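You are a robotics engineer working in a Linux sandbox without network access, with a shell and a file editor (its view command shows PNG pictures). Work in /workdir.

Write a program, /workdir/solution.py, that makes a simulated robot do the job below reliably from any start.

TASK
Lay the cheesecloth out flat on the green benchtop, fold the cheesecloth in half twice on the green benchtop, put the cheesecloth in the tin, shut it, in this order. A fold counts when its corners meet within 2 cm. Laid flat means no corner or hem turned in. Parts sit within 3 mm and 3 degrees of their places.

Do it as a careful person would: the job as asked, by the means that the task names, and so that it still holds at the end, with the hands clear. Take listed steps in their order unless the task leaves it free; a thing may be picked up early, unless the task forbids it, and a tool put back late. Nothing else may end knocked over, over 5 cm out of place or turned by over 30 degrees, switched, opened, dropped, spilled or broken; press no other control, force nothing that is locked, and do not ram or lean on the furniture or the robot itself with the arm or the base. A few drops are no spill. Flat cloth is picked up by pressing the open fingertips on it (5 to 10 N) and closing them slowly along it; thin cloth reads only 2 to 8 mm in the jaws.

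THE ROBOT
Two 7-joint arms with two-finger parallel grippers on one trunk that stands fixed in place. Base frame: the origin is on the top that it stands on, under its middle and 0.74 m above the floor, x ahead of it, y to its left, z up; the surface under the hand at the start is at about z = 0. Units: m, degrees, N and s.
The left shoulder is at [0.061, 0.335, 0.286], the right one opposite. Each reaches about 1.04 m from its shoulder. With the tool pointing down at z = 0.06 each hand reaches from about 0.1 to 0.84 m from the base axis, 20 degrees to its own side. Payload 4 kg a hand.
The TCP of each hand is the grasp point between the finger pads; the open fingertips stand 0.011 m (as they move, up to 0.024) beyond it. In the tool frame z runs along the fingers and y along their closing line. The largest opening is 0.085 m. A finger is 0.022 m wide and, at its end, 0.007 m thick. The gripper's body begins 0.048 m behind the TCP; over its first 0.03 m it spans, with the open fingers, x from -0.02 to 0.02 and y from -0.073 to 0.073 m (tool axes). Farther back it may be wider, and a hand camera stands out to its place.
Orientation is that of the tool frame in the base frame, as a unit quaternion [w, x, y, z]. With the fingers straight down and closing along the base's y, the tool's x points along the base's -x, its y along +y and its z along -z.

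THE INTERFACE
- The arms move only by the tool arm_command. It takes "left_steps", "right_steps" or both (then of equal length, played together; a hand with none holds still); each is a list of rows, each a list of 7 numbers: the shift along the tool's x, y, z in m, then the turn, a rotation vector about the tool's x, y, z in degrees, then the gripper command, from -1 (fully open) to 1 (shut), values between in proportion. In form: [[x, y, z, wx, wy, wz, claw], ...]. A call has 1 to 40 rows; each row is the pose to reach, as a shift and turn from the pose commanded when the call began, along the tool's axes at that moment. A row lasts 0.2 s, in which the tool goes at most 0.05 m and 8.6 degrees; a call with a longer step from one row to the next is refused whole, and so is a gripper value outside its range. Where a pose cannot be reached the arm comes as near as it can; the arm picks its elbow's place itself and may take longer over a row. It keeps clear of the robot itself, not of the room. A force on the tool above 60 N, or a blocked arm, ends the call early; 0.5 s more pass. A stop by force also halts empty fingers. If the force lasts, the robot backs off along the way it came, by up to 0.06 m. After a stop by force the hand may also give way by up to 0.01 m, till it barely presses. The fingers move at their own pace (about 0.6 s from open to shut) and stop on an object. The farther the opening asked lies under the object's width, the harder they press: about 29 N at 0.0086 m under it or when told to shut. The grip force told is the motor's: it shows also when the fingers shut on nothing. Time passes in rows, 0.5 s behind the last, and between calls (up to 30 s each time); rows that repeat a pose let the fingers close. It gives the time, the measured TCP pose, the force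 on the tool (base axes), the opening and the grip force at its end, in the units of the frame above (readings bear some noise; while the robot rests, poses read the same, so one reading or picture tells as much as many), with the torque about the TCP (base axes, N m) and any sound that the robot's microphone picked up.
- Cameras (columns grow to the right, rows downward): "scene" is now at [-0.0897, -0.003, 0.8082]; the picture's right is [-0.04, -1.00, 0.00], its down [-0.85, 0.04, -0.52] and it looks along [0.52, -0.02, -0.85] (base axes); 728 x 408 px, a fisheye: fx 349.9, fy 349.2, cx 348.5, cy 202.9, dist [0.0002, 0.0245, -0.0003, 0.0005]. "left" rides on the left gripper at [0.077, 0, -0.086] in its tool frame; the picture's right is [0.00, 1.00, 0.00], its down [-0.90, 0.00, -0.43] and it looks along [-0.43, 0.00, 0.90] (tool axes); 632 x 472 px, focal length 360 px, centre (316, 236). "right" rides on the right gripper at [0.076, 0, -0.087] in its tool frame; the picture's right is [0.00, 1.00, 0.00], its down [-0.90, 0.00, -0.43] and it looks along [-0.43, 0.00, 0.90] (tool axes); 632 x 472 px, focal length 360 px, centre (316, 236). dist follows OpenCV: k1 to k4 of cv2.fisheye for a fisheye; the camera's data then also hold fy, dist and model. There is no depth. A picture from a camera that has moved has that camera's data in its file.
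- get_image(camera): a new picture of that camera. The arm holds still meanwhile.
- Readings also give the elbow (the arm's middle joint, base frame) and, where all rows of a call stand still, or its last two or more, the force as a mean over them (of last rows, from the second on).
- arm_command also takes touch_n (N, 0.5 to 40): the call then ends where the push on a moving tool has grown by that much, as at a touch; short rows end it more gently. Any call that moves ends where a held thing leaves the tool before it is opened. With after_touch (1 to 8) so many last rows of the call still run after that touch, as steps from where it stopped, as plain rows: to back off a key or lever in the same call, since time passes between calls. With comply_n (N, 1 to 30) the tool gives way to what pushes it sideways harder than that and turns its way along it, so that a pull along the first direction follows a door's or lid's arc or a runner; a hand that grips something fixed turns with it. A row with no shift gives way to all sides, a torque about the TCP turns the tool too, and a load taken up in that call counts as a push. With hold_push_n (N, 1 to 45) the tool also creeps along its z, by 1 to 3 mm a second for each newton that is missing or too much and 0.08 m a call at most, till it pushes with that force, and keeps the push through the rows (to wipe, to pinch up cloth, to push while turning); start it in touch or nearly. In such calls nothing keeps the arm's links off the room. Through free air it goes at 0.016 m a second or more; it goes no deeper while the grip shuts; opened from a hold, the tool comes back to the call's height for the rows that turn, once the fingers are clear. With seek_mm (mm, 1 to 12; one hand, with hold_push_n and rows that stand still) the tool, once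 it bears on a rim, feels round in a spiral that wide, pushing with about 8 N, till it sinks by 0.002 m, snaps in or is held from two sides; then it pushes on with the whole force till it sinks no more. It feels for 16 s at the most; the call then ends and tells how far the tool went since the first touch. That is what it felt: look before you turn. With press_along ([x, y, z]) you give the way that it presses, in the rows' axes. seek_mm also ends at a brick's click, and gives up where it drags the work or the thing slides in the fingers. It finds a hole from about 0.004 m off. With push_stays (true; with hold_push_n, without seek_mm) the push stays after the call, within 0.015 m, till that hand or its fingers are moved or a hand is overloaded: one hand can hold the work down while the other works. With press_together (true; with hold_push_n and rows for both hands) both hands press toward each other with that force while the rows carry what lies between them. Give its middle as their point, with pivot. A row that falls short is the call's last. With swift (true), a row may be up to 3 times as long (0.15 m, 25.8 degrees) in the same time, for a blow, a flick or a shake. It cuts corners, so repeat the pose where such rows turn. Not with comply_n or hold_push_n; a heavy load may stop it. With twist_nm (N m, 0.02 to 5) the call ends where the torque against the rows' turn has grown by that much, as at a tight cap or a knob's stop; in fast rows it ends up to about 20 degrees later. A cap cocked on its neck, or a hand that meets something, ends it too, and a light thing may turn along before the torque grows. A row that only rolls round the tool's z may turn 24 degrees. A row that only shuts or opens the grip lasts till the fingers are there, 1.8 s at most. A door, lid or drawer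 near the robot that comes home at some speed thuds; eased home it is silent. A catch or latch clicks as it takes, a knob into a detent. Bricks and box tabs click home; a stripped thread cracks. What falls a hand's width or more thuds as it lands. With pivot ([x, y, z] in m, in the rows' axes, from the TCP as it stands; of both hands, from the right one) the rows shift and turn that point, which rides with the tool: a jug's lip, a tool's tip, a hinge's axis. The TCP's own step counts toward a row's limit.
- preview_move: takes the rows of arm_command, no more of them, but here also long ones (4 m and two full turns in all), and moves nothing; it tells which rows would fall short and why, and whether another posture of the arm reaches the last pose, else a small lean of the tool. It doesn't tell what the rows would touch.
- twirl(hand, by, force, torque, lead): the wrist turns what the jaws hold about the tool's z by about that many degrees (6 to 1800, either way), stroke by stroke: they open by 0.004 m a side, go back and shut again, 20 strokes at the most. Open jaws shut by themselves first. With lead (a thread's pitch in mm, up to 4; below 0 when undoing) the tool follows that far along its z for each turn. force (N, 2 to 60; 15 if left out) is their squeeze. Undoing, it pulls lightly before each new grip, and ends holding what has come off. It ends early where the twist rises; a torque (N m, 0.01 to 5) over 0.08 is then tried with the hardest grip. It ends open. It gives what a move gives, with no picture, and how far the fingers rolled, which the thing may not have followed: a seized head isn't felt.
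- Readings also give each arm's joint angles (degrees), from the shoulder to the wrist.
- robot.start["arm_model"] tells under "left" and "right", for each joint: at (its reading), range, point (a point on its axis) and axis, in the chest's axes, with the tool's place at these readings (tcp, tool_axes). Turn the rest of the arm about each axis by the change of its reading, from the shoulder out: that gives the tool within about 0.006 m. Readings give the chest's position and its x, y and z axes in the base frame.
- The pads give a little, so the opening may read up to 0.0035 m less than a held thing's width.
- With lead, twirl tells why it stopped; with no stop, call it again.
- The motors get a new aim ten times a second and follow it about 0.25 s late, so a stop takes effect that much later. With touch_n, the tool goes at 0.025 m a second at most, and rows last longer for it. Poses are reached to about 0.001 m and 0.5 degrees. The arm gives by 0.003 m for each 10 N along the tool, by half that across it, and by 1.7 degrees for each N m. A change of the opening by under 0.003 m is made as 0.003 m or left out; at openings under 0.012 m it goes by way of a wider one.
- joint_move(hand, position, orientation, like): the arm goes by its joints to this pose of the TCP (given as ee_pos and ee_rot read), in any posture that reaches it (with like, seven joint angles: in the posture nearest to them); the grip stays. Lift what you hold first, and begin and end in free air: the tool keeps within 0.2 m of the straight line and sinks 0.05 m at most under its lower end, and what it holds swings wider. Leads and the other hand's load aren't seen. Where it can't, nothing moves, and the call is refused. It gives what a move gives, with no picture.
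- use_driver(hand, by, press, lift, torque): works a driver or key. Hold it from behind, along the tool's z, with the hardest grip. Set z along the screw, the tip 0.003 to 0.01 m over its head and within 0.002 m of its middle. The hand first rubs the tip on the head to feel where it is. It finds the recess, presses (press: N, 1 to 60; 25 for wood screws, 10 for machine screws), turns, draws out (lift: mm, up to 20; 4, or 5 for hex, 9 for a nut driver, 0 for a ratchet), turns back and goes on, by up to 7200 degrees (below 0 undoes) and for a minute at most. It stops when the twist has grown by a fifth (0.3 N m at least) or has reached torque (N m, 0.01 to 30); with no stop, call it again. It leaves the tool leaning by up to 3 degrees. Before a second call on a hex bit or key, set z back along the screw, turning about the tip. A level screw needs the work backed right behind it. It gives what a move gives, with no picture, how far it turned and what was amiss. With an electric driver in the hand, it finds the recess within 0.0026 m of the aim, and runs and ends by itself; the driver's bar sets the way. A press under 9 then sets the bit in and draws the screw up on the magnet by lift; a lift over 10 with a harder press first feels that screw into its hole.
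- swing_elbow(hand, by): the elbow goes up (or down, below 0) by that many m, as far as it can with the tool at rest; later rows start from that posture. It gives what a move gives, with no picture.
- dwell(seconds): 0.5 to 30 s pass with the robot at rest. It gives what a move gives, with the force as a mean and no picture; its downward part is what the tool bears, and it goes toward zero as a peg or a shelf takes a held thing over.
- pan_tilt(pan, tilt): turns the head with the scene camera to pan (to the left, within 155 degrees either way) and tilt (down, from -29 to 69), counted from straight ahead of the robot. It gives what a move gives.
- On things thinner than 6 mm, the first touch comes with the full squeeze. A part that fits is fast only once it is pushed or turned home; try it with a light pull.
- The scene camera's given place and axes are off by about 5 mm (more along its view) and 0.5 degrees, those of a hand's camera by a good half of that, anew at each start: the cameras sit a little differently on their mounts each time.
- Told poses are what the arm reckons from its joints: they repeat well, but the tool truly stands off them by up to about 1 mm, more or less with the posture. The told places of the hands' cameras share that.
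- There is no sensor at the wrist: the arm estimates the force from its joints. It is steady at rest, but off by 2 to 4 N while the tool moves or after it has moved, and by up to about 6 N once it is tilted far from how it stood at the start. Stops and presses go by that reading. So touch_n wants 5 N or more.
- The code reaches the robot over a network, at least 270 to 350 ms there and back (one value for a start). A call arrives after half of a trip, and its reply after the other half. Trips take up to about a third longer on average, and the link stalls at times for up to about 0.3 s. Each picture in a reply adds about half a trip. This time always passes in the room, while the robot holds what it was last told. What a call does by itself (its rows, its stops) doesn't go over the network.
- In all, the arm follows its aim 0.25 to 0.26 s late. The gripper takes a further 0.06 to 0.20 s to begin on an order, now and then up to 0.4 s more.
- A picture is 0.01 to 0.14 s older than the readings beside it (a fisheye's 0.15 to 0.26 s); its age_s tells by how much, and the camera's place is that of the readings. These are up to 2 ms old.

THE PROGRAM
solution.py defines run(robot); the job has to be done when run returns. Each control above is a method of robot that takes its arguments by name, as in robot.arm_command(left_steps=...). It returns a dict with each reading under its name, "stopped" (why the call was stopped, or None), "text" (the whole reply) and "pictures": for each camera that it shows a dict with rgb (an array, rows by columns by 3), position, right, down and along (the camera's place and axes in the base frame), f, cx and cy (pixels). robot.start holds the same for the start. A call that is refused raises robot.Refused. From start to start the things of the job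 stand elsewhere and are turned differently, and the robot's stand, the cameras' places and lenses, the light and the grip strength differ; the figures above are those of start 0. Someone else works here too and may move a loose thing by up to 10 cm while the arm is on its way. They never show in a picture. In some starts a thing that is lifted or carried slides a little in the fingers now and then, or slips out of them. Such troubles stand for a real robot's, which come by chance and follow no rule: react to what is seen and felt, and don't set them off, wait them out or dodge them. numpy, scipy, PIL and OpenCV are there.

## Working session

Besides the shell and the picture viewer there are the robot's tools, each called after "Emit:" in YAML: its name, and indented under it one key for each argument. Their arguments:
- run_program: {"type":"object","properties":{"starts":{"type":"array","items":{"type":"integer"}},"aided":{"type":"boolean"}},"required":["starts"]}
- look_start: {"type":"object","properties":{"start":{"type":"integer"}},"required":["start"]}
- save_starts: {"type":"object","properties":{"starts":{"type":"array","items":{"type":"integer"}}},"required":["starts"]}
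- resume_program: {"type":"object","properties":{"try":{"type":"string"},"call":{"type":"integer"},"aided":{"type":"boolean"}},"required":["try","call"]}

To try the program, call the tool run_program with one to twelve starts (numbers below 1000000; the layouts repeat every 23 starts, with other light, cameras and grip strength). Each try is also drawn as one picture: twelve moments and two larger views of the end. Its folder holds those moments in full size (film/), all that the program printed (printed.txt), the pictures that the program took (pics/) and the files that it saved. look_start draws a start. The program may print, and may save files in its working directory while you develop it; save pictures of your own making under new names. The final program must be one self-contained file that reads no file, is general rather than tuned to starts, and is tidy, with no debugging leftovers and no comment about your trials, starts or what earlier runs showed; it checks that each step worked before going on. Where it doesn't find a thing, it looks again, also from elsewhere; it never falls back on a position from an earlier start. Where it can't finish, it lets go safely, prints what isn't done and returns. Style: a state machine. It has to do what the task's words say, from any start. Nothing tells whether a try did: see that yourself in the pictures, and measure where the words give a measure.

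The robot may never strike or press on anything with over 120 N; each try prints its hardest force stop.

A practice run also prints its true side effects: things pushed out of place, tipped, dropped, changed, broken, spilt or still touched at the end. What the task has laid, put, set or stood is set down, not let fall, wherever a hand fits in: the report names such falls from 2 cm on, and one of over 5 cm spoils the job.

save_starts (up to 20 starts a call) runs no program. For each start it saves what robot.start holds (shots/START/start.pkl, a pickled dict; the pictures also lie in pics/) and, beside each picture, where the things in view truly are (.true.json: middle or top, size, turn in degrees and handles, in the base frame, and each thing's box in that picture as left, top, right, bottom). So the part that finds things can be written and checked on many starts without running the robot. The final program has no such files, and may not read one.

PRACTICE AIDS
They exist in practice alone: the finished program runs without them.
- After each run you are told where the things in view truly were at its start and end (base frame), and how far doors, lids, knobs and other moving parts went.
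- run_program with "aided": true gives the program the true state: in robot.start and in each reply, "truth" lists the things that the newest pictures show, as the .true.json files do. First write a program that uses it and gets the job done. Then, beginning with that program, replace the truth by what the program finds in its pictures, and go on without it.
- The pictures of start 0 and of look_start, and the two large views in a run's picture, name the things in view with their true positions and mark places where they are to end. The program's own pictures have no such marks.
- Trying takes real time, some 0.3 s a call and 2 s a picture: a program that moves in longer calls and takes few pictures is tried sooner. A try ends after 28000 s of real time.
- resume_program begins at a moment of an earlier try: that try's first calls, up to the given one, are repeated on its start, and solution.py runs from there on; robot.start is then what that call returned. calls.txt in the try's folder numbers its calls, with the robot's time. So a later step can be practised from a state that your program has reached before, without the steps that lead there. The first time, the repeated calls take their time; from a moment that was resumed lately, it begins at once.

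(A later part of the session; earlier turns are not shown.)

Emit:
run_program:
  starts: [373,374,375,379,382,383,384,385,386,388,389,390]
  aided: true

```text
start 373: the program ran to its end; ended at 950 s after 356 calls; force stops 0; side effects: none; picture: runs/104_start373/film.png
truly, at the start (base frame, m): cheesecloth middle [0.413, 0.042, 0.019], its own corners [[0.349, -0.036, 0.001], [0.357, 0.082, 0.001], [0.363, 0.103, 0.026], [0.517, -0.047, 0.001]], 27% lying open; green benchtop top [0.23, 0.0, 0.0], turned -90.0 degrees; cloth tin top [0.345, 0.309, 0.004], turned 10.0 degrees; tin middle [0.345, 0.309, 0.023], turned 10.0 degrees; blue tin lid middle [0.323, -0.327, 0.022], turned 78.0 degrees
truly, at the end (base frame, m): cheesecloth middle [0.46, -0.082, 0.008], its own corners [[0.272, -0.054, 0.001], [0.528, -0.259, 0.001], [0.431, -0.165, 0.001], [0.541, 0.126, 0.001]], 54% lying open; green benchtop top [0.23, 0.0, 0.0], turned -90.0 degrees; cloth tin top [0.345, 0.309, 0.004], turned 10.0 degrees; tin middle [0.345, 0.309, 0.023], turned 10.0 degrees; blue tin lid middle [0.32, -0.451, 0.022], turned 89.0 degrees

start 374: the program ran to its end; ended at 980 s after 400 calls; force stops 0; side effects: none; picture: runs/104_start374/film.png
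truly, at the start (base frame, m): cheesecloth middle [0.412, -0.067, 0.022], its own corners [[0.345, -0.144, 0.001], [0.352, -0.025, 0.001], [0.364, 0.033, 0.038], [0.54, -0.143, 0.002]], 29% lying open; green benchtop top [0.28, -0.05, 0.0], turned -90.0 degrees; cloth tin top [0.417, 0.288, 0.004], turned 81.0 degrees; tin middle [0.417, 0.288, 0.023], turned 81.0 degrees; blue tin lid middle [0.353, -0.403, 0.022], turned -30.0 degrees
truly, at the end (base frame, m): cheesecloth middle [0.418, -0.071, 0.002], its own corners [[0.581, -0.254, 0.012], [0.597, 0.084, 0.003], [0.257, 0.114, 0.001], [0.231, -0.237, 0.001]], 97% lying open; green benchtop top [0.28, -0.05, 0.0], turned -90.0 degrees; cloth tin top [0.417, 0.288, 0.004], turned 81.0 degrees; tin middle [0.417, 0.288, 0.023], turned 81.0 degrees; blue tin lid middle [0.432, -0.49, 0.022], turned 0.0 degrees

start 375: the program ran to its end; ended at 903 s after 318 calls; force stops 0; side effects: none; picture: runs/104_start375/film.png
truly, at the start (base frame, m): cheesecloth middle [0.356, -0.048, 0.021], its own corners [[0.264, -0.091, 0.001], [0.32, 0.015, 0.002], [0.35, 0.002, 0.007], [0.423, -0.158, 0.003]], 27% lying open; green benchtop top [0.18, -0.05, 0.0], turned -90.0 degrees; cloth tin top [0.307, 0.31, 0.004], turned 176.0 degrees; tin middle [0.307, 0.31, 0.023], turned 176.0 degrees; blue tin lid middle [0.326, -0.388, 0.022], turned -131.0 degrees
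truly, at the end (base frame, m): cheesecloth middle [0.36, 0.017, 0.013], its own corners [[0.365, -0.1, 0.002], [0.275, -0.078, 0.013], [0.353, -0.032, 0.034], [0.373, 0.078, 0.02]], 29% lying open; green benchtop top [0.18, -0.05, 0.0], turned -90.0 degrees; cloth tin top [0.307, 0.31, 0.004], turned 176.0 degrees; tin middle [0.307, 0.31, 0.023], turned 176.0 degrees; blue tin lid middle [0.334, -0.431, 0.022], turned -90.0 degrees

start 379: the program ran to its end; ended at 1035 s after 406 calls; force stops 0; side effects: none; picture: runs/104_start379/film.png
truly, at the start (base frame, m): cheesecloth middle [0.429, 0.009, 0.021], its own corners [[0.347, -0.05, 0.001], [0.359, 0.076, 0.001], [0.39, 0.068, 0.042], [0.477, -0.09, 0.001]], 24% lying open; green benchtop top [0.28, -0.05, 0.0], turned -90.0 degrees; cloth tin top [0.39, 0.426, 0.004], turned 6.0 degrees; tin middle [0.39, 0.426, 0.023], turned 6.0 degrees; blue tin lid middle [0.314, -0.289, 0.022], turned -175.0 degrees
truly, at the end (base frame, m): cheesecloth middle [0.411, 0.02, 0.002], its own corners [[0.589, 0.194, 0.005], [0.25, 0.181, 0.02], [0.235, -0.157, 0.004], [0.584, -0.155, 0.01]], 97% lying open; green benchtop top [0.28, -0.05, 0.0], turned -90.0 degrees; cloth tin top [0.39, 0.426, 0.004], turned 6.0 degrees; tin middle [0.39, 0.426, 0.023], turned 6.0 degrees; blue tin lid middle [0.282, -0.355, 0.022], turned -177.0 degrees

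start 382: the program ran to its end; ended at 1053 s after 418 calls; force stops 0; side effects: none; picture: runs/104_start382/film.png
truly, at the start (base frame, m): cheesecloth middle [0.439, -0.047, 0.022], its own corners [[0.401, -0.141, 0.001], [0.366, -0.021, 0.001], [0.364, 0.051, 0.039], [0.506, -0.102, 0.002]], 25% lying open; green benchtop top [0.28, -0.05, 0.0], turned -90.0 degrees; cloth tin top [0.33, 0.34, 0.004], turned 163.0 degrees; tin middle [0.33, 0.34, 0.023], turned 163.0 degrees; blue tin lid middle [0.358, -0.46, 0.022], turned -29.0 degrees
truly, at the end (base frame, m): cheesecloth middle [0.264, -0.17, 0.004], its own corners [[0.183, -0.253, 0.009], [0.179, -0.254, 0.008], [0.173, -0.244, 0.016], [0.175, -0.247, 0.016]], 26% lying open; green benchtop top [0.28, -0.05, 0.0], turned -90.0 degrees; cloth tin top [0.411, 0.32, 0.004], turned 164.0 degrees; tin middle [0.411, 0.32, 0.023], turned 164.0 degrees; blue tin lid middle [0.358, -0.46, 0.022], turned -29.0 degrees

start 383: the program ran to its end; ended at 950 s after 360 calls; force stops 0; side effects: none; picture: runs/104_start383/film.png
truly, at the start (base frame, m): cheesecloth middle [0.369, 0.006, 0.019], its own corners [[0.321, -0.078, 0.001], [0.309, 0.04, 0.001], [0.307, 0.11, 0.041], [0.429, -0.073, 0.001]], 25% lying open; green benchtop top [0.28, -0.05, 0.0], turned -90.0 degrees; cloth tin top [0.387, 0.358, 0.004], turned 64.0 degrees; tin middle [0.387, 0.358, 0.023], turned 64.0 degrees; blue tin lid middle [0.4, -0.353, 0.022], turned -154.0 degrees
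truly, at the end (base frame, m): green benchtop top [0.28, -0.05, 0.0], turned -90.0 degrees; tin middle [0.388, 0.358, 0.023], turned 64.0 degrees; blue tin lid middle [0.389, 0.359, 0.059], turned 154.0 degrees

start 384: the program ran to its end; ended at 894 s after 354 calls; force stops 0; side effects: none; picture: runs/104_start384/film.png
truly, at the start (base frame, m): cheesecloth middle [0.419, -0.075, 0.018], its own corners [[0.356, -0.158, 0.001], [0.34, -0.028, 0.001], [0.341, -0.03, 0.013], [0.549, -0.152, 0.001]], 28% lying open; green benchtop top [0.28, -0.05, 0.0], turned -90.0 degrees; cloth tin top [0.439, 0.36, 0.004], turned -14.0 degrees; tin middle [0.439, 0.36, 0.023], turned -14.0 degrees; blue tin lid middle [0.453, -0.452, 0.022], turned -162.0 degrees
truly, at the end (base frame, m): cheesecloth middle [0.394, -0.041, 0.002], its own corners [[0.22, -0.212, 0.017], [0.564, -0.215, 0.004], [0.566, 0.131, 0.011], [0.223, 0.136, 0.001]], 95% lying open; green benchtop top [0.28, -0.05, 0.0], turned -90.0 degrees; cloth tin top [0.439, 0.36, 0.004], turned -14.0 degrees; tin middle [0.439, 0.36, 0.023], turned -14.0 degrees; blue tin lid middle [0.453, -0.452, 0.022], turned -162.0 degrees

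start 385: the program ran to its end; ended at 1063 s after 422 calls; force stops 0; side effects: none; picture: runs/104_start385/film.png
truly, at the start (base frame, m): cheesecloth middle [0.475, 0.004, 0.021], its own corners [[0.417, -0.078, 0.001], [0.409, 0.041, 0.001], [0.44, 0.112, 0.049], [0.567, -0.079, 0.001]], 28% lying open; green benchtop top [0.28, -0.05, 0.0], turned -90.0 degrees; cloth tin top [0.368, 0.315, 0.004], turned -106.0 degrees; tin middle [0.368, 0.315, 0.023], turned -106.0 degrees; blue tin lid middle [0.429, -0.434, 0.022], turned 63.0 degrees
truly, at the end (base frame, m): cheesecloth middle [0.499, 0.0, 0.015], its own corners [[0.503, 0.064, 0.032], [0.5, 0.045, 0.042], [0.392, -0.091, 0.009], [0.372, -0.039, 0.005]], 21% lying open; green benchtop top [0.28, -0.05, 0.0], turned -90.0 degrees; cloth tin top [0.368, 0.315, 0.004], turned -106.0 degrees; tin middle [0.368, 0.315, 0.023], turned -106.0 degrees; blue tin lid middle [0.348, -0.462, 0.022], turned 63.0 degrees

start 386: the program ran to its end; ended at 967 s after 375 calls; force stops 0; side effects: none; picture: runs/104_start386/film.png
truly, at the start (base frame, m): cheesecloth middle [0.457, -0.108, 0.021], its own corners [[0.368, -0.15, 0.001], [0.429, -0.043, 0.001], [0.462, 0.004, 0.042], [0.472, -0.229, 0.001]], 25% lying open; green benchtop top [0.28, -0.05, 0.0], turned -90.0 degrees; cloth tin top [0.367, 0.335, 0.004], turned -84.0 degrees; tin middle [0.367, 0.335, 0.023], turned -84.0 degrees; blue tin lid middle [0.354, -0.337, 0.022], turned 121.0 degrees
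truly, at the end (base frame, m): cheesecloth middle [0.392, -0.036, 0.002], its own corners [[0.571, 0.133, 0.012], [0.226, 0.143, 0.001], [0.209, -0.203, 0.011], [0.561, -0.217, 0.001]], 98% lying open; green benchtop top [0.28, -0.05, 0.0], turned -90.0 degrees; cloth tin top [0.367, 0.335, 0.004], turned -84.0 degrees; tin middle [0.367, 0.335, 0.023], turned -84.0 degrees; blue tin lid middle [0.352, -0.433, 0.022], turned 89.0 degrees

start 388: the program ran to its end; ended at 1037 s after 405 calls; force stops 0; side effects: none; picture: runs/104_start388/film.png
truly, at the start (base frame, m): cheesecloth middle [0.378, -0.06, 0.019], its own corners [[0.314, -0.133, 0.001], [0.323, -0.014, 0.001], [0.33, -0.003, 0.013], [0.453, -0.163, 0.001]], 26% lying open; green benchtop top [0.28, -0.05, 0.0], turned -90.0 degrees; cloth tin top [0.365, 0.315, 0.004], turned -86.0 degrees; tin middle [0.365, 0.315, 0.023], turned -86.0 degrees; blue tin lid middle [0.378, -0.471, 0.022], turned 28.0 degrees
truly, at the end (base frame, m): cheesecloth middle [0.319, -0.07, 0.003], its own corners [[0.237, 0.115, 0.006], [0.242, 0.103, 0.001], [0.247, -0.247, 0.006], [0.229, -0.222, 0.011]], 50% lying open; green benchtop top [0.28, -0.05, 0.0], turned -90.0 degrees; cloth tin top [0.365, 0.315, 0.004], turned -86.0 degrees; tin middle [0.365, 0.315, 0.023], turned -86.0 degrees; blue tin lid middle [0.378, -0.471, 0.022], turned 28.0 degrees

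start 389: the program ran to its end; ended at 1155 s after 435 calls; force stops 0; side effects: none; picture: runs/104_start389/film.png
truly, at the start (base frame, m): cheesecloth middle [0.369, -0.016, 0.017], its own corners [[0.299, -0.095, 0.001], [0.303, 0.026, 0.001], [0.276, 0.082, 0.001], [0.544, -0.052, 0.002]], 36% lying open; green benchtop top [0.28, -0.05, 0.0], turned -90.0 degrees; cloth tin top [0.373, 0.347, 0.004], turned 130.0 degrees; tin middle [0.373, 0.347, 0.023], turned 130.0 degrees; blue tin lid middle [0.362, -0.361, 0.022], turned 124.0 degrees
truly, at the end (base frame, m): green benchtop top [0.28, -0.05, 0.0], turned -90.0 degrees; tin middle [0.373, 0.347, 0.023], turned 130.0 degrees; blue tin lid middle [0.373, 0.346, 0.059], turned 39.0 degrees

start 390: the program ran to its end; ended at 1028 s after 398 calls; force stops 0; side effects: none; picture: runs/104_start390/film.png
truly, at the start (base frame, m): cheesecloth middle [0.471, -0.02, 0.021], its own corners [[0.413, -0.109, 0.001], [0.409, 0.012, 0.001], [0.423, 0.021, 0.015], [0.581, -0.076, 0.001]], 27% lying open; green benchtop top [0.28, -0.05, 0.0], turned -90.0 degrees; cloth tin top [0.399, 0.313, 0.004], turned 4.0 degrees; tin middle [0.399, 0.313, 0.023], turned 4.0 degrees; blue tin lid middle [0.333, -0.323, 0.022], turned 62.0 degrees
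truly, at the end (base frame, m): cheesecloth middle [0.396, -0.068, 0.002], its own corners [[0.222, 0.102, 0.01], [0.26, -0.209, 0.001], [0.571, -0.241, 0.012], [0.566, 0.11, 0.011]], 95% lying open; green benchtop top [0.28, -0.05, 0.0], turned -90.0 degrees; cloth tin top [0.399, 0.313, 0.004], turned 4.0 degrees; tin middle [0.399, 0.313, 0.023], turned 4.0 degrees; blue tin lid middle [0.332, -0.439, 0.022], turned 90.0 degrees
```

```bash
cd /workdir; python3 dev/kk.py 104; python3 dev/g2.py 104 | cut -c1-200
```

```text
373: sv s6 <spread: empty> s7 <spread: empty> s2 i i s i i s3 <enough> t=949.5 real=2799
374: sv <make_room: the knob is not between the fingers> sv s3 F1 D0K5/5 D1K3/2 F2[3.2] U s2 <spread: slip> s3 i F1 D6K9/8 D0K8/2 F2[5.2] D79K103/103 U s2 F1 D1K8/8 D8K8/8 i D0K8/8 D1K11/11 F2[2.4] U s2 <enough> t=979.8 real=2791
375: sv s2 <spread: slip> s2 <spread: slip> s7 <spread: empty> s4 <spread: empty> s7 <enough> t=903.1 real=2800
379: sv <make_room: the knob is not between the fingers> sv s2 F1 D0K3/3 D0K1/1 F2[5.2] D8K19/12 h13(19) > ST[3.6] tinD13K19/15 h19(19) PAT tinD12K18/15 h17(18) <check_tin: the corners have come apart> OUT s3 i i s i F1 D6K12/9 D10K4/4 i D6K12/9 D0K3/3 F2[6.0] D8K17/17 h1(2) > ST[4.0] tinD23K11/11 <check_tin: the corners have come apart> OUT s2 i i s i <enough> t=1034.5 real=2763
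382: sv s2 F1 D0K9/9 <TINMOVED [0.33, 0.34, 0.023] [0.352, 0.334, 0.023]> <TINMOVED [0.352, 0.334, 0.023] [0.394, 0.324, 0.023]> D15K25/21 i <TINMOVED [0.394, 0.324, 0.023] [0.411, 0.32, 0.023]> <inspect: the tin or the lid has moved> sv D0K9/9 D0K17/7 F2[6.8] D10K24/11 h21(22) PAT D4K14/13 h6(9) > ST[2.4] OUT s2 i F1 D4K7/7 D0K7/7 F2[2.4] U s2 F1 D11K18/16 D12K26/9 i D1K20/16 D0K19/19 F2[2.8] U s2 i F1 D2K3/3 D17K10/10 i D2K3/3 D3K7/6 F2[6.4] <enough> t=1052.3 real=2754
383: sv s2 i s F1 D0K3/2 D0K9/2 F2[2.7] U s2 F1 D1K2/2 D0K3/3 F2[6.3] D24K19/17 U s3 F1 D0K5/5 D0K6/6 F2[6.0] D4K12/12 h5(5) > ST[4.5] tinD3K15/15 h4(5) bl bl shut <shut: slip> bl shut FIN <> t=949.4 real=2478
384: sv s2 F1 D0K7/4 D1K5/4 F2[7.3] D8K25/12 h19(23) PAT D8K20/11 h15(16) > ST[2.0] OUT s5 F1 D9K19/19 D0K8/4 i D9K20/20 D0K7/3 F2[6.4] D17K30/26 U s <spread: slip> s2 <spread: empty> s2 <enough> t=894.0 real=2800
385: sv <make_room: the knob is not between the fingers> sv s2 F1 D0K6/6 D0K6/4 F2[6.1] D17K24/18 U s2 F1 D0K8/8 D27K29/22 i D0K8/8 D2K19/4 F2[6.7] D9K28/13 h22(24) PAT D7K20/13 h12(15) > ST[2.9] tinD17K25/22 h9(12) <check_tin: the corners have come apart> OUT s4 F1 D0K12/12 D32K24/23 i D1K12/12 D19K15/10 i D0K12/12 D8K13/8 F2[6.4] D8K16/14 h11(12) > ST[2.3] OUT s <enough> t=1062.7 real=2842
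386: sv s2 F1 D0K12/5 D0K4/4 F2[3.5] D89K120/120 U <unfold: empty> s3 <spread: empty> s2 <spread: empty> s2 F1 D8K11/9 D23K22/18 i D5K11/9 D24K22/18 i D8K11/9 D23K22/18 s <spread: empty> s <spread: empty> s <spread: empty> s <spread: empty> s4 <enough> t=966.9 real=2828
388: sv s9 i i s i <fold_once: empty> i s i i s F1 D0K13/12 D16K2/2 i D0K13/12 D0K5/3 F2[2.4] U s2 F1 <enough> t=1036.4 real=2769
389: sv s <spread: empty> s2 F1 D1K3/2 D8K18/18 F2[6.5] D7K11/9 h1(7) > ST[2.7] tinD16K21/19 h4(8) <check_tin: the corners have come apart> OUT s2 F1 D0K11/1 D0K3/2 F2[6.5] D7K15/12 h5(9) > ST[6.5] tinD18K22/22 h0(10) <check_tin: the corners have come apart> OUT s2 i s F1 D1K4/3 D4K3/2 F2[7.3] D5K19/7 h13(19) > ST[2.5] tinD17K27/21 h10(18) PAT tinD16K25/21 h10(15) bl bl shut <check_lid: the lid does not sit in the tin> bl bl shut FIN <> t=1154.4 real=2749
390: sv s2 F1 D1K5/5 D1K6/6 F2[2.2] U <unfold: empty> s5 i i s i i s i i s i s5 <enough> t=1027.8 real=2827
04_start374 odd ['3.2']
104_374      5.2        pre(  2  0) base( -1  0) held ( -22   0 44) ( -68 -65 15) | end (  -1   4  1) (   1  -4  2) (   0  10  1) ( -69 -67  7) K103/103
104_374      2.4        pre( -8  7) base( 22  0) held ( -32  -1 22) ( -52   9  6) | end (  -1  -4  1) (   1   4  2) ( -25  -2 12) ( -51   8  5) K53/53
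104_379      5.2        pre( -1  0) base( -3  0) held ( -43   0 25) ( -55  -7 17) | end (   0  -1  1) (   0   1  2) (  10   2  7) (  -1   0 20) K19/12
104_379      6.0        pre(  2 -1) base( -8  0) held ( -13 -12 48) ( -19 -14 37) | end (   3  -1  1) (  -3   1  1) (  14   0  3) (   4   2  3) K17/17
104_382      6.8        pre(  6  0) base( -2 -1) held ( -26  -5 37) ( -55  -1  9) | end (  -1  -4  1) (   1   4  1) (   0   2  3) (  -9   1 23) K24/11
104_382      2.4        pre(  0 -6) base( -2 -1) held ( -62  -6 19) (-181  50  3) | end (  -1   2  8) (   1  -2  6) (   2   4  9) (-181  50  3) K190/190
104_382      2.8        pre(  7-17) base(  0 -1) held ( -12  20 32) ( -53  -8 18) | end (   3  -7  1) (  -3   7 12) (   0  21 19) (   0  -1 20) K34/29
104_382      6.4        pre(  5  2) base(  1  0) held ( -61  -5 22) ( -67  -5 21) | end (   0   1  8) (   0  -1  9) (  -6   6 16) (  -9   8 16) K15/13
104_383      2.7        pre(  2  0) base( -1  0) held ( -73 -61 37) (-200  54  3) | end (   0  -1  1) (   0   1  4) (   5  -9  3) (-199  54  3) K214/214
104_383      6.3        pre( -2  0) base(  0  1) held ( -36 -10 45) ( -40 -27 41) | end (  -1   0  1) (   1   0  3) (   2  -1  6) (  -8 -13 11) K19/17
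104_383      6.0        pre(  4 -4) base( -5  0) held ( -38   1 33) ( -48  -6 31) | end (  -2   1  1) (   2  -1  1) (   9   4  3) (   1   3  6) K12/12
104_384      7.3        pre(  0  3) base(  4 -2) held ( -64  -9 21) ( -68  -4 13) | end (  -1  -1  1) (   1   1  7) (   0   0 16) ( -10   4 24) K25/12
104_384      6.4        pre(  0 -2) base( -5  0) held ( -36   7 29) ( -42   1 14) | end (   7   5  1) (  -7  -5  3) (  12  12 18) (  -3   6 27) K30/26
104_385      6.1        pre( -3 -2) base( -6  0) held ( -40   0 30) ( -45  -9 18) | end (  -3   0  1) (   3   0  1) (  14   6  6) (   0  -2 23) K24/18
104_385      6.7        pre(  3  2) base(  0 -1) held ( -44 -11 40) ( -64  -7 10) | end (   0  -3  1) (   0   3  1) (   0   2  4) ( -12   3 26) K28/13
104_385      6.4        pre(  0  8) base(  2 -1) held ( -59 -16 33) ( -66  -9 16) | end (  -4  -3  1) (   4   3  1) (   7   3  5) (  -1   6 13) K16/14
104_386      3.5        pre( -3  0) base(  4  1) held ( -86 -62 24) ( -91 -75  8) | end (   0   1  1) (   0  -1  8) (  -3   9 12) ( -93 -70  7) K120/120
104_388      2.4        pre( -2  1) base( 14 -3) held ( -82 -16 10) (-220  51  1) | end (   0  -5  1) (   0   5  2) (   0  -3 22) (-213  44  1) K219/219
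104_389      6.5        pre( 14-10) base(  0  0) held ( -26   1 36) ( -60 -15 18) | end (   1   0  1) (  -1   0  2) (  -4   6  8) (  -1  -2  7) K11/9
104_389      6.5        pre( -1 -1) base( -4  0) held ( -46   3 26) ( -54  -6 31) | end (  -1   0  1) (   1   0  7) (   6   8 10) (  -2   8 10) K15/12
104_389      7.3        pre(  2  0) base( -2  0) held ( -45  -3 29) ( -55 -16 35) | end (   0   2  1) (   0  -2  3) (   3   1 13) (  -3   0 20) K19/7
104_390      2.2        pre( -6  0) base( -2  0) held ( -26  -1 31) (-234-106  9) | end (   2  -2  1) (  -2   2  2) (   0   0 10) (-235-107  5) K259/259
```

```bash
cd /workdir; cat dev/vs.py; python3 dev/spr.py 104 2>&1 | grep -E "^(373|375|386|388|390)" | cut -c1-200
```

```text
import cv2,glob,numpy as np,sys
fs=[f for r in sys.argv[1].split(',') for f in sorted(glob.glob('/workdir/runs/%s*/v*.png'%r))]; W=int(sys.argv[2]); N=int(sys.argv[3])
ims=[cv2.resize(np.uint8(np.clip((np.float32(cv2.imread(f)[110:-110,110:-110])-60)*1.6,0,255)),(W,W)) for f in fs]; ims+=[ims[0]*0]*(-len(ims)%N)
cv2.imwrite('/tmp/m.png',np.vstack([np.hstack(ims[k:k+N]) for k in range(0,len(ims),N)]))
373:01 0.27->0.49 | r  3@37             o=-      held 3@8               
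373:02 0.49->0.75 | l  1@61             o=-      held                  | r  3@37             o=-      held 3@5              0.325* 
373:03 0.75->0.74 | l                   o=-      held 2@64             | r  3@36             o=-      held 3@8              0.330* 
373:04 0.74->0.41 | l  2@74             o=-      held 2@73             | r  0@37             o=-      held 0@16             0.387  
373:05 0.41->0.34 | l  2@72             o=-      held 2@71             | rT 3@36             o=-      held 3@50             0.281* 
373:06 0.34->0.34 | rT 3@28             o=-      held                    the fingers closed on nothing
373:07 0.34->0.33 | r  0@38             o=-      held 0@19              
373:08 0.33->0.37 | l  3@74             o=-      held                  | r  0@34             o=-      held 0@11             0.310* 
373:09 0.37->0.31 | lT 2@64             o=-      held 2@53             | r                   o=-      held                  0.333* 
373:10 0.31->0.45 | l  2@50             o=-      held 2@49             | r  1@34,3@35        o=-      held 1@4,3@5          0.254* 
373:11 0.45->0.42 | l  2@41             o=-      held 2@51             | r  0@52             o=-      held 0@24             0.364* 
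373:12 0.42->0.39 | lT 1@51,3@67        o=-      held 1@3               
373:13 0.39->0.39 | lT 1@11             o=-      held                  | rT 3@27             o=-      held                    the fingers closed on nothing
373:14 0.39->0.84 | l  1@20             o=-      held 1@24             | rT 0@49             o=-      held 0@24             0.297* 
373:15 0.84->0.95 | l  2@37             o=-      held 2@15             | r  3@24             o=-      held 3@8              0.314* 
373:18 0.97->0.96 | l  2@35             o=-      held 2@13             | r  3@32             o=-      held 3@5              0.319* 
373:21 0.97->0.84 | l  1@13             o=-      held 1@22             | r  2@35             o=-      held 2@13             0.298* 
373:22 0.84->0.47 | l  3@33             o=-      held 3@0               
373:23 0.47->0.00 | l  3@34             o=-      held 3@6              | r  1@36             o=-      held 1@15             0.367* , as enough. Not done: lay the c
375:01 0.27->0.26 | r  1@31,2@54        o=-      held 1@9               
375:02 0.26->0.31 | l  0@35,2@53        o=-      held                  | r  1@34             o=-      held                  0.368   the load slipped out of the fin
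375:03 0.31->0.42 | l  0@35             o=-      held 0@14             | r  3@2,2@66         o=-      held                  0.366  
375:04 0.42->0.46 | l  0@35             o=-      held                  | r  1@35,3@72        o=-      held                  0.368   the load slipped out of the fin
375:05 0.46->0.46 | lT 1@49             o=-      held 1@13              
375:06 0.46->0.51 | lT 1@50             o=-      held 1@34             | r  3@56             o=-      held 3@68             0.367  
375:07 0.51->0.97 | lT 0@52,2@68        o=-      held 0@35             | r  3@40             o=-      held 3@14             0.311* 
375:08 0.97->0.27 | l  2@36             o=-      held 2@5               
375:09 0.27->0.79 | l  2@25             o=-      held 2@2              | r                   o=-      held                  0.366  
375:10 0.79->0.54 | l  3@33             o=-      held 3@12             | r                   o=-      held 1@27             0.367  
375:11 0.54->0.54 | lT 2@52             o=-      held                    the fingers closed on nothing
375:12 0.54->0.35 | l  3@34             o=-      held 3@7               
375:13 0.35->0.51 | lT 3@49             o=-      held 3@22             | rT 1@65             o=-      held 1@40             0.344* 
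375:14 0.51->0.41 | r  3@25             o=-      held 3@11              
375:15 0.41->0.42 | l  0@59             o=-      held                  | rT 3@50             o=-      held                    the fingers closed on nothing
375:16 0.42->0.75 | lT 0@45             o=-      held 2@18             | rT 3@49             o=-      held 3@31             0.362* 
375:17 0.75->0.31 | lT 3@32             o=-      held 3@44              
375:18 0.31->0.32 | l  1@72             o=-      held                   
375:19 0.32->0.54 | l                   o=-      held                  | r  2@34             o=-      held 2@9              0.366  
375:20 0.54->0.30 | l                   o=-      held                  | r  3@27             o=-      held 3@9              0.324* 
375:21 0.30->0.27 | lT                  o=-      held                   
375:22 0.27->0.00 | l                   o=-      held                   , as enough. Not done: lay the c
```

```bash
cd /workdir; cat > dev/sheet.py <<'EOF'
import cv2,glob,numpy as np,sys
fs=sorted(glob.glob('/workdir/runs/%s/v*.png'%sys.argv[1])); W=int(sys.argv[2]); N=int(sys.argv[3]); a,b=(int(x) for x in sys.argv[4:6]) if len(sys.argv)>4 else (0,99)
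ims=[]
for f in fs[a:b]:
    im=cv2.resize(cv2.imread(f),(W,W),interpolation=cv2.INTER_AREA); cv2.putText(im,f.split('/')[-1][1:3],(4,18),0,0.6,(255,255,255),2); ims.append(im)
ims+=[ims[0]*0]*(-len(ims)%N)
cv2.imwrite(sys.argv[6] if len(sys.argv)>6 else '/tmp/m.png',np.vstack([np.hstack(ims[k:k+N]) for k in range(0,len(ims),N)]))
EOF
python3 dev/sheet.py 104_start373 300 6 0 24 /tmp/m1.png; python3 dev/sheet.py 104_start375 300 6 0 24 /tmp/m2.png; grep PLACE runs/104_start37[35]/log.txt | cut -c1-330
```

```text
runs/104_start373/log.txt:  PLACE Workplace(centre=array([ 0.37, -0.06]), yaw=0.0, run_up=0.43) bench [[-0.122, 0.66], [-0.112, -0.646], [0.58, -0.64], [0.578, 0.665]] mount {'left': [0.0006, -0.0012, -0.0005, 0.0059, -0.0005, -0.0006]} lid Box(centre=array([ 0.32540363, -0.45069629]), yaw=-89.54164385594845, size=0.248, z=0.011
runs/104_start375/log.txt:  PLACE Workplace(centre=array([ 0.34, -0.04]), yaw=0.0, run_up=0.4) bench [[-0.168, 0.592], [-0.168, -0.704], [0.529, -0.704], [0.531, 0.592]] mount {'left': [0.0007, 0.0006, 0.0009, -0.0021, 0.0011, 0.0006]} lid Box(centre=array([ 0.33100002, -0.43200017]), yaw=-90.0, size=0.248, z=0.011, slope=(0.0, 
```

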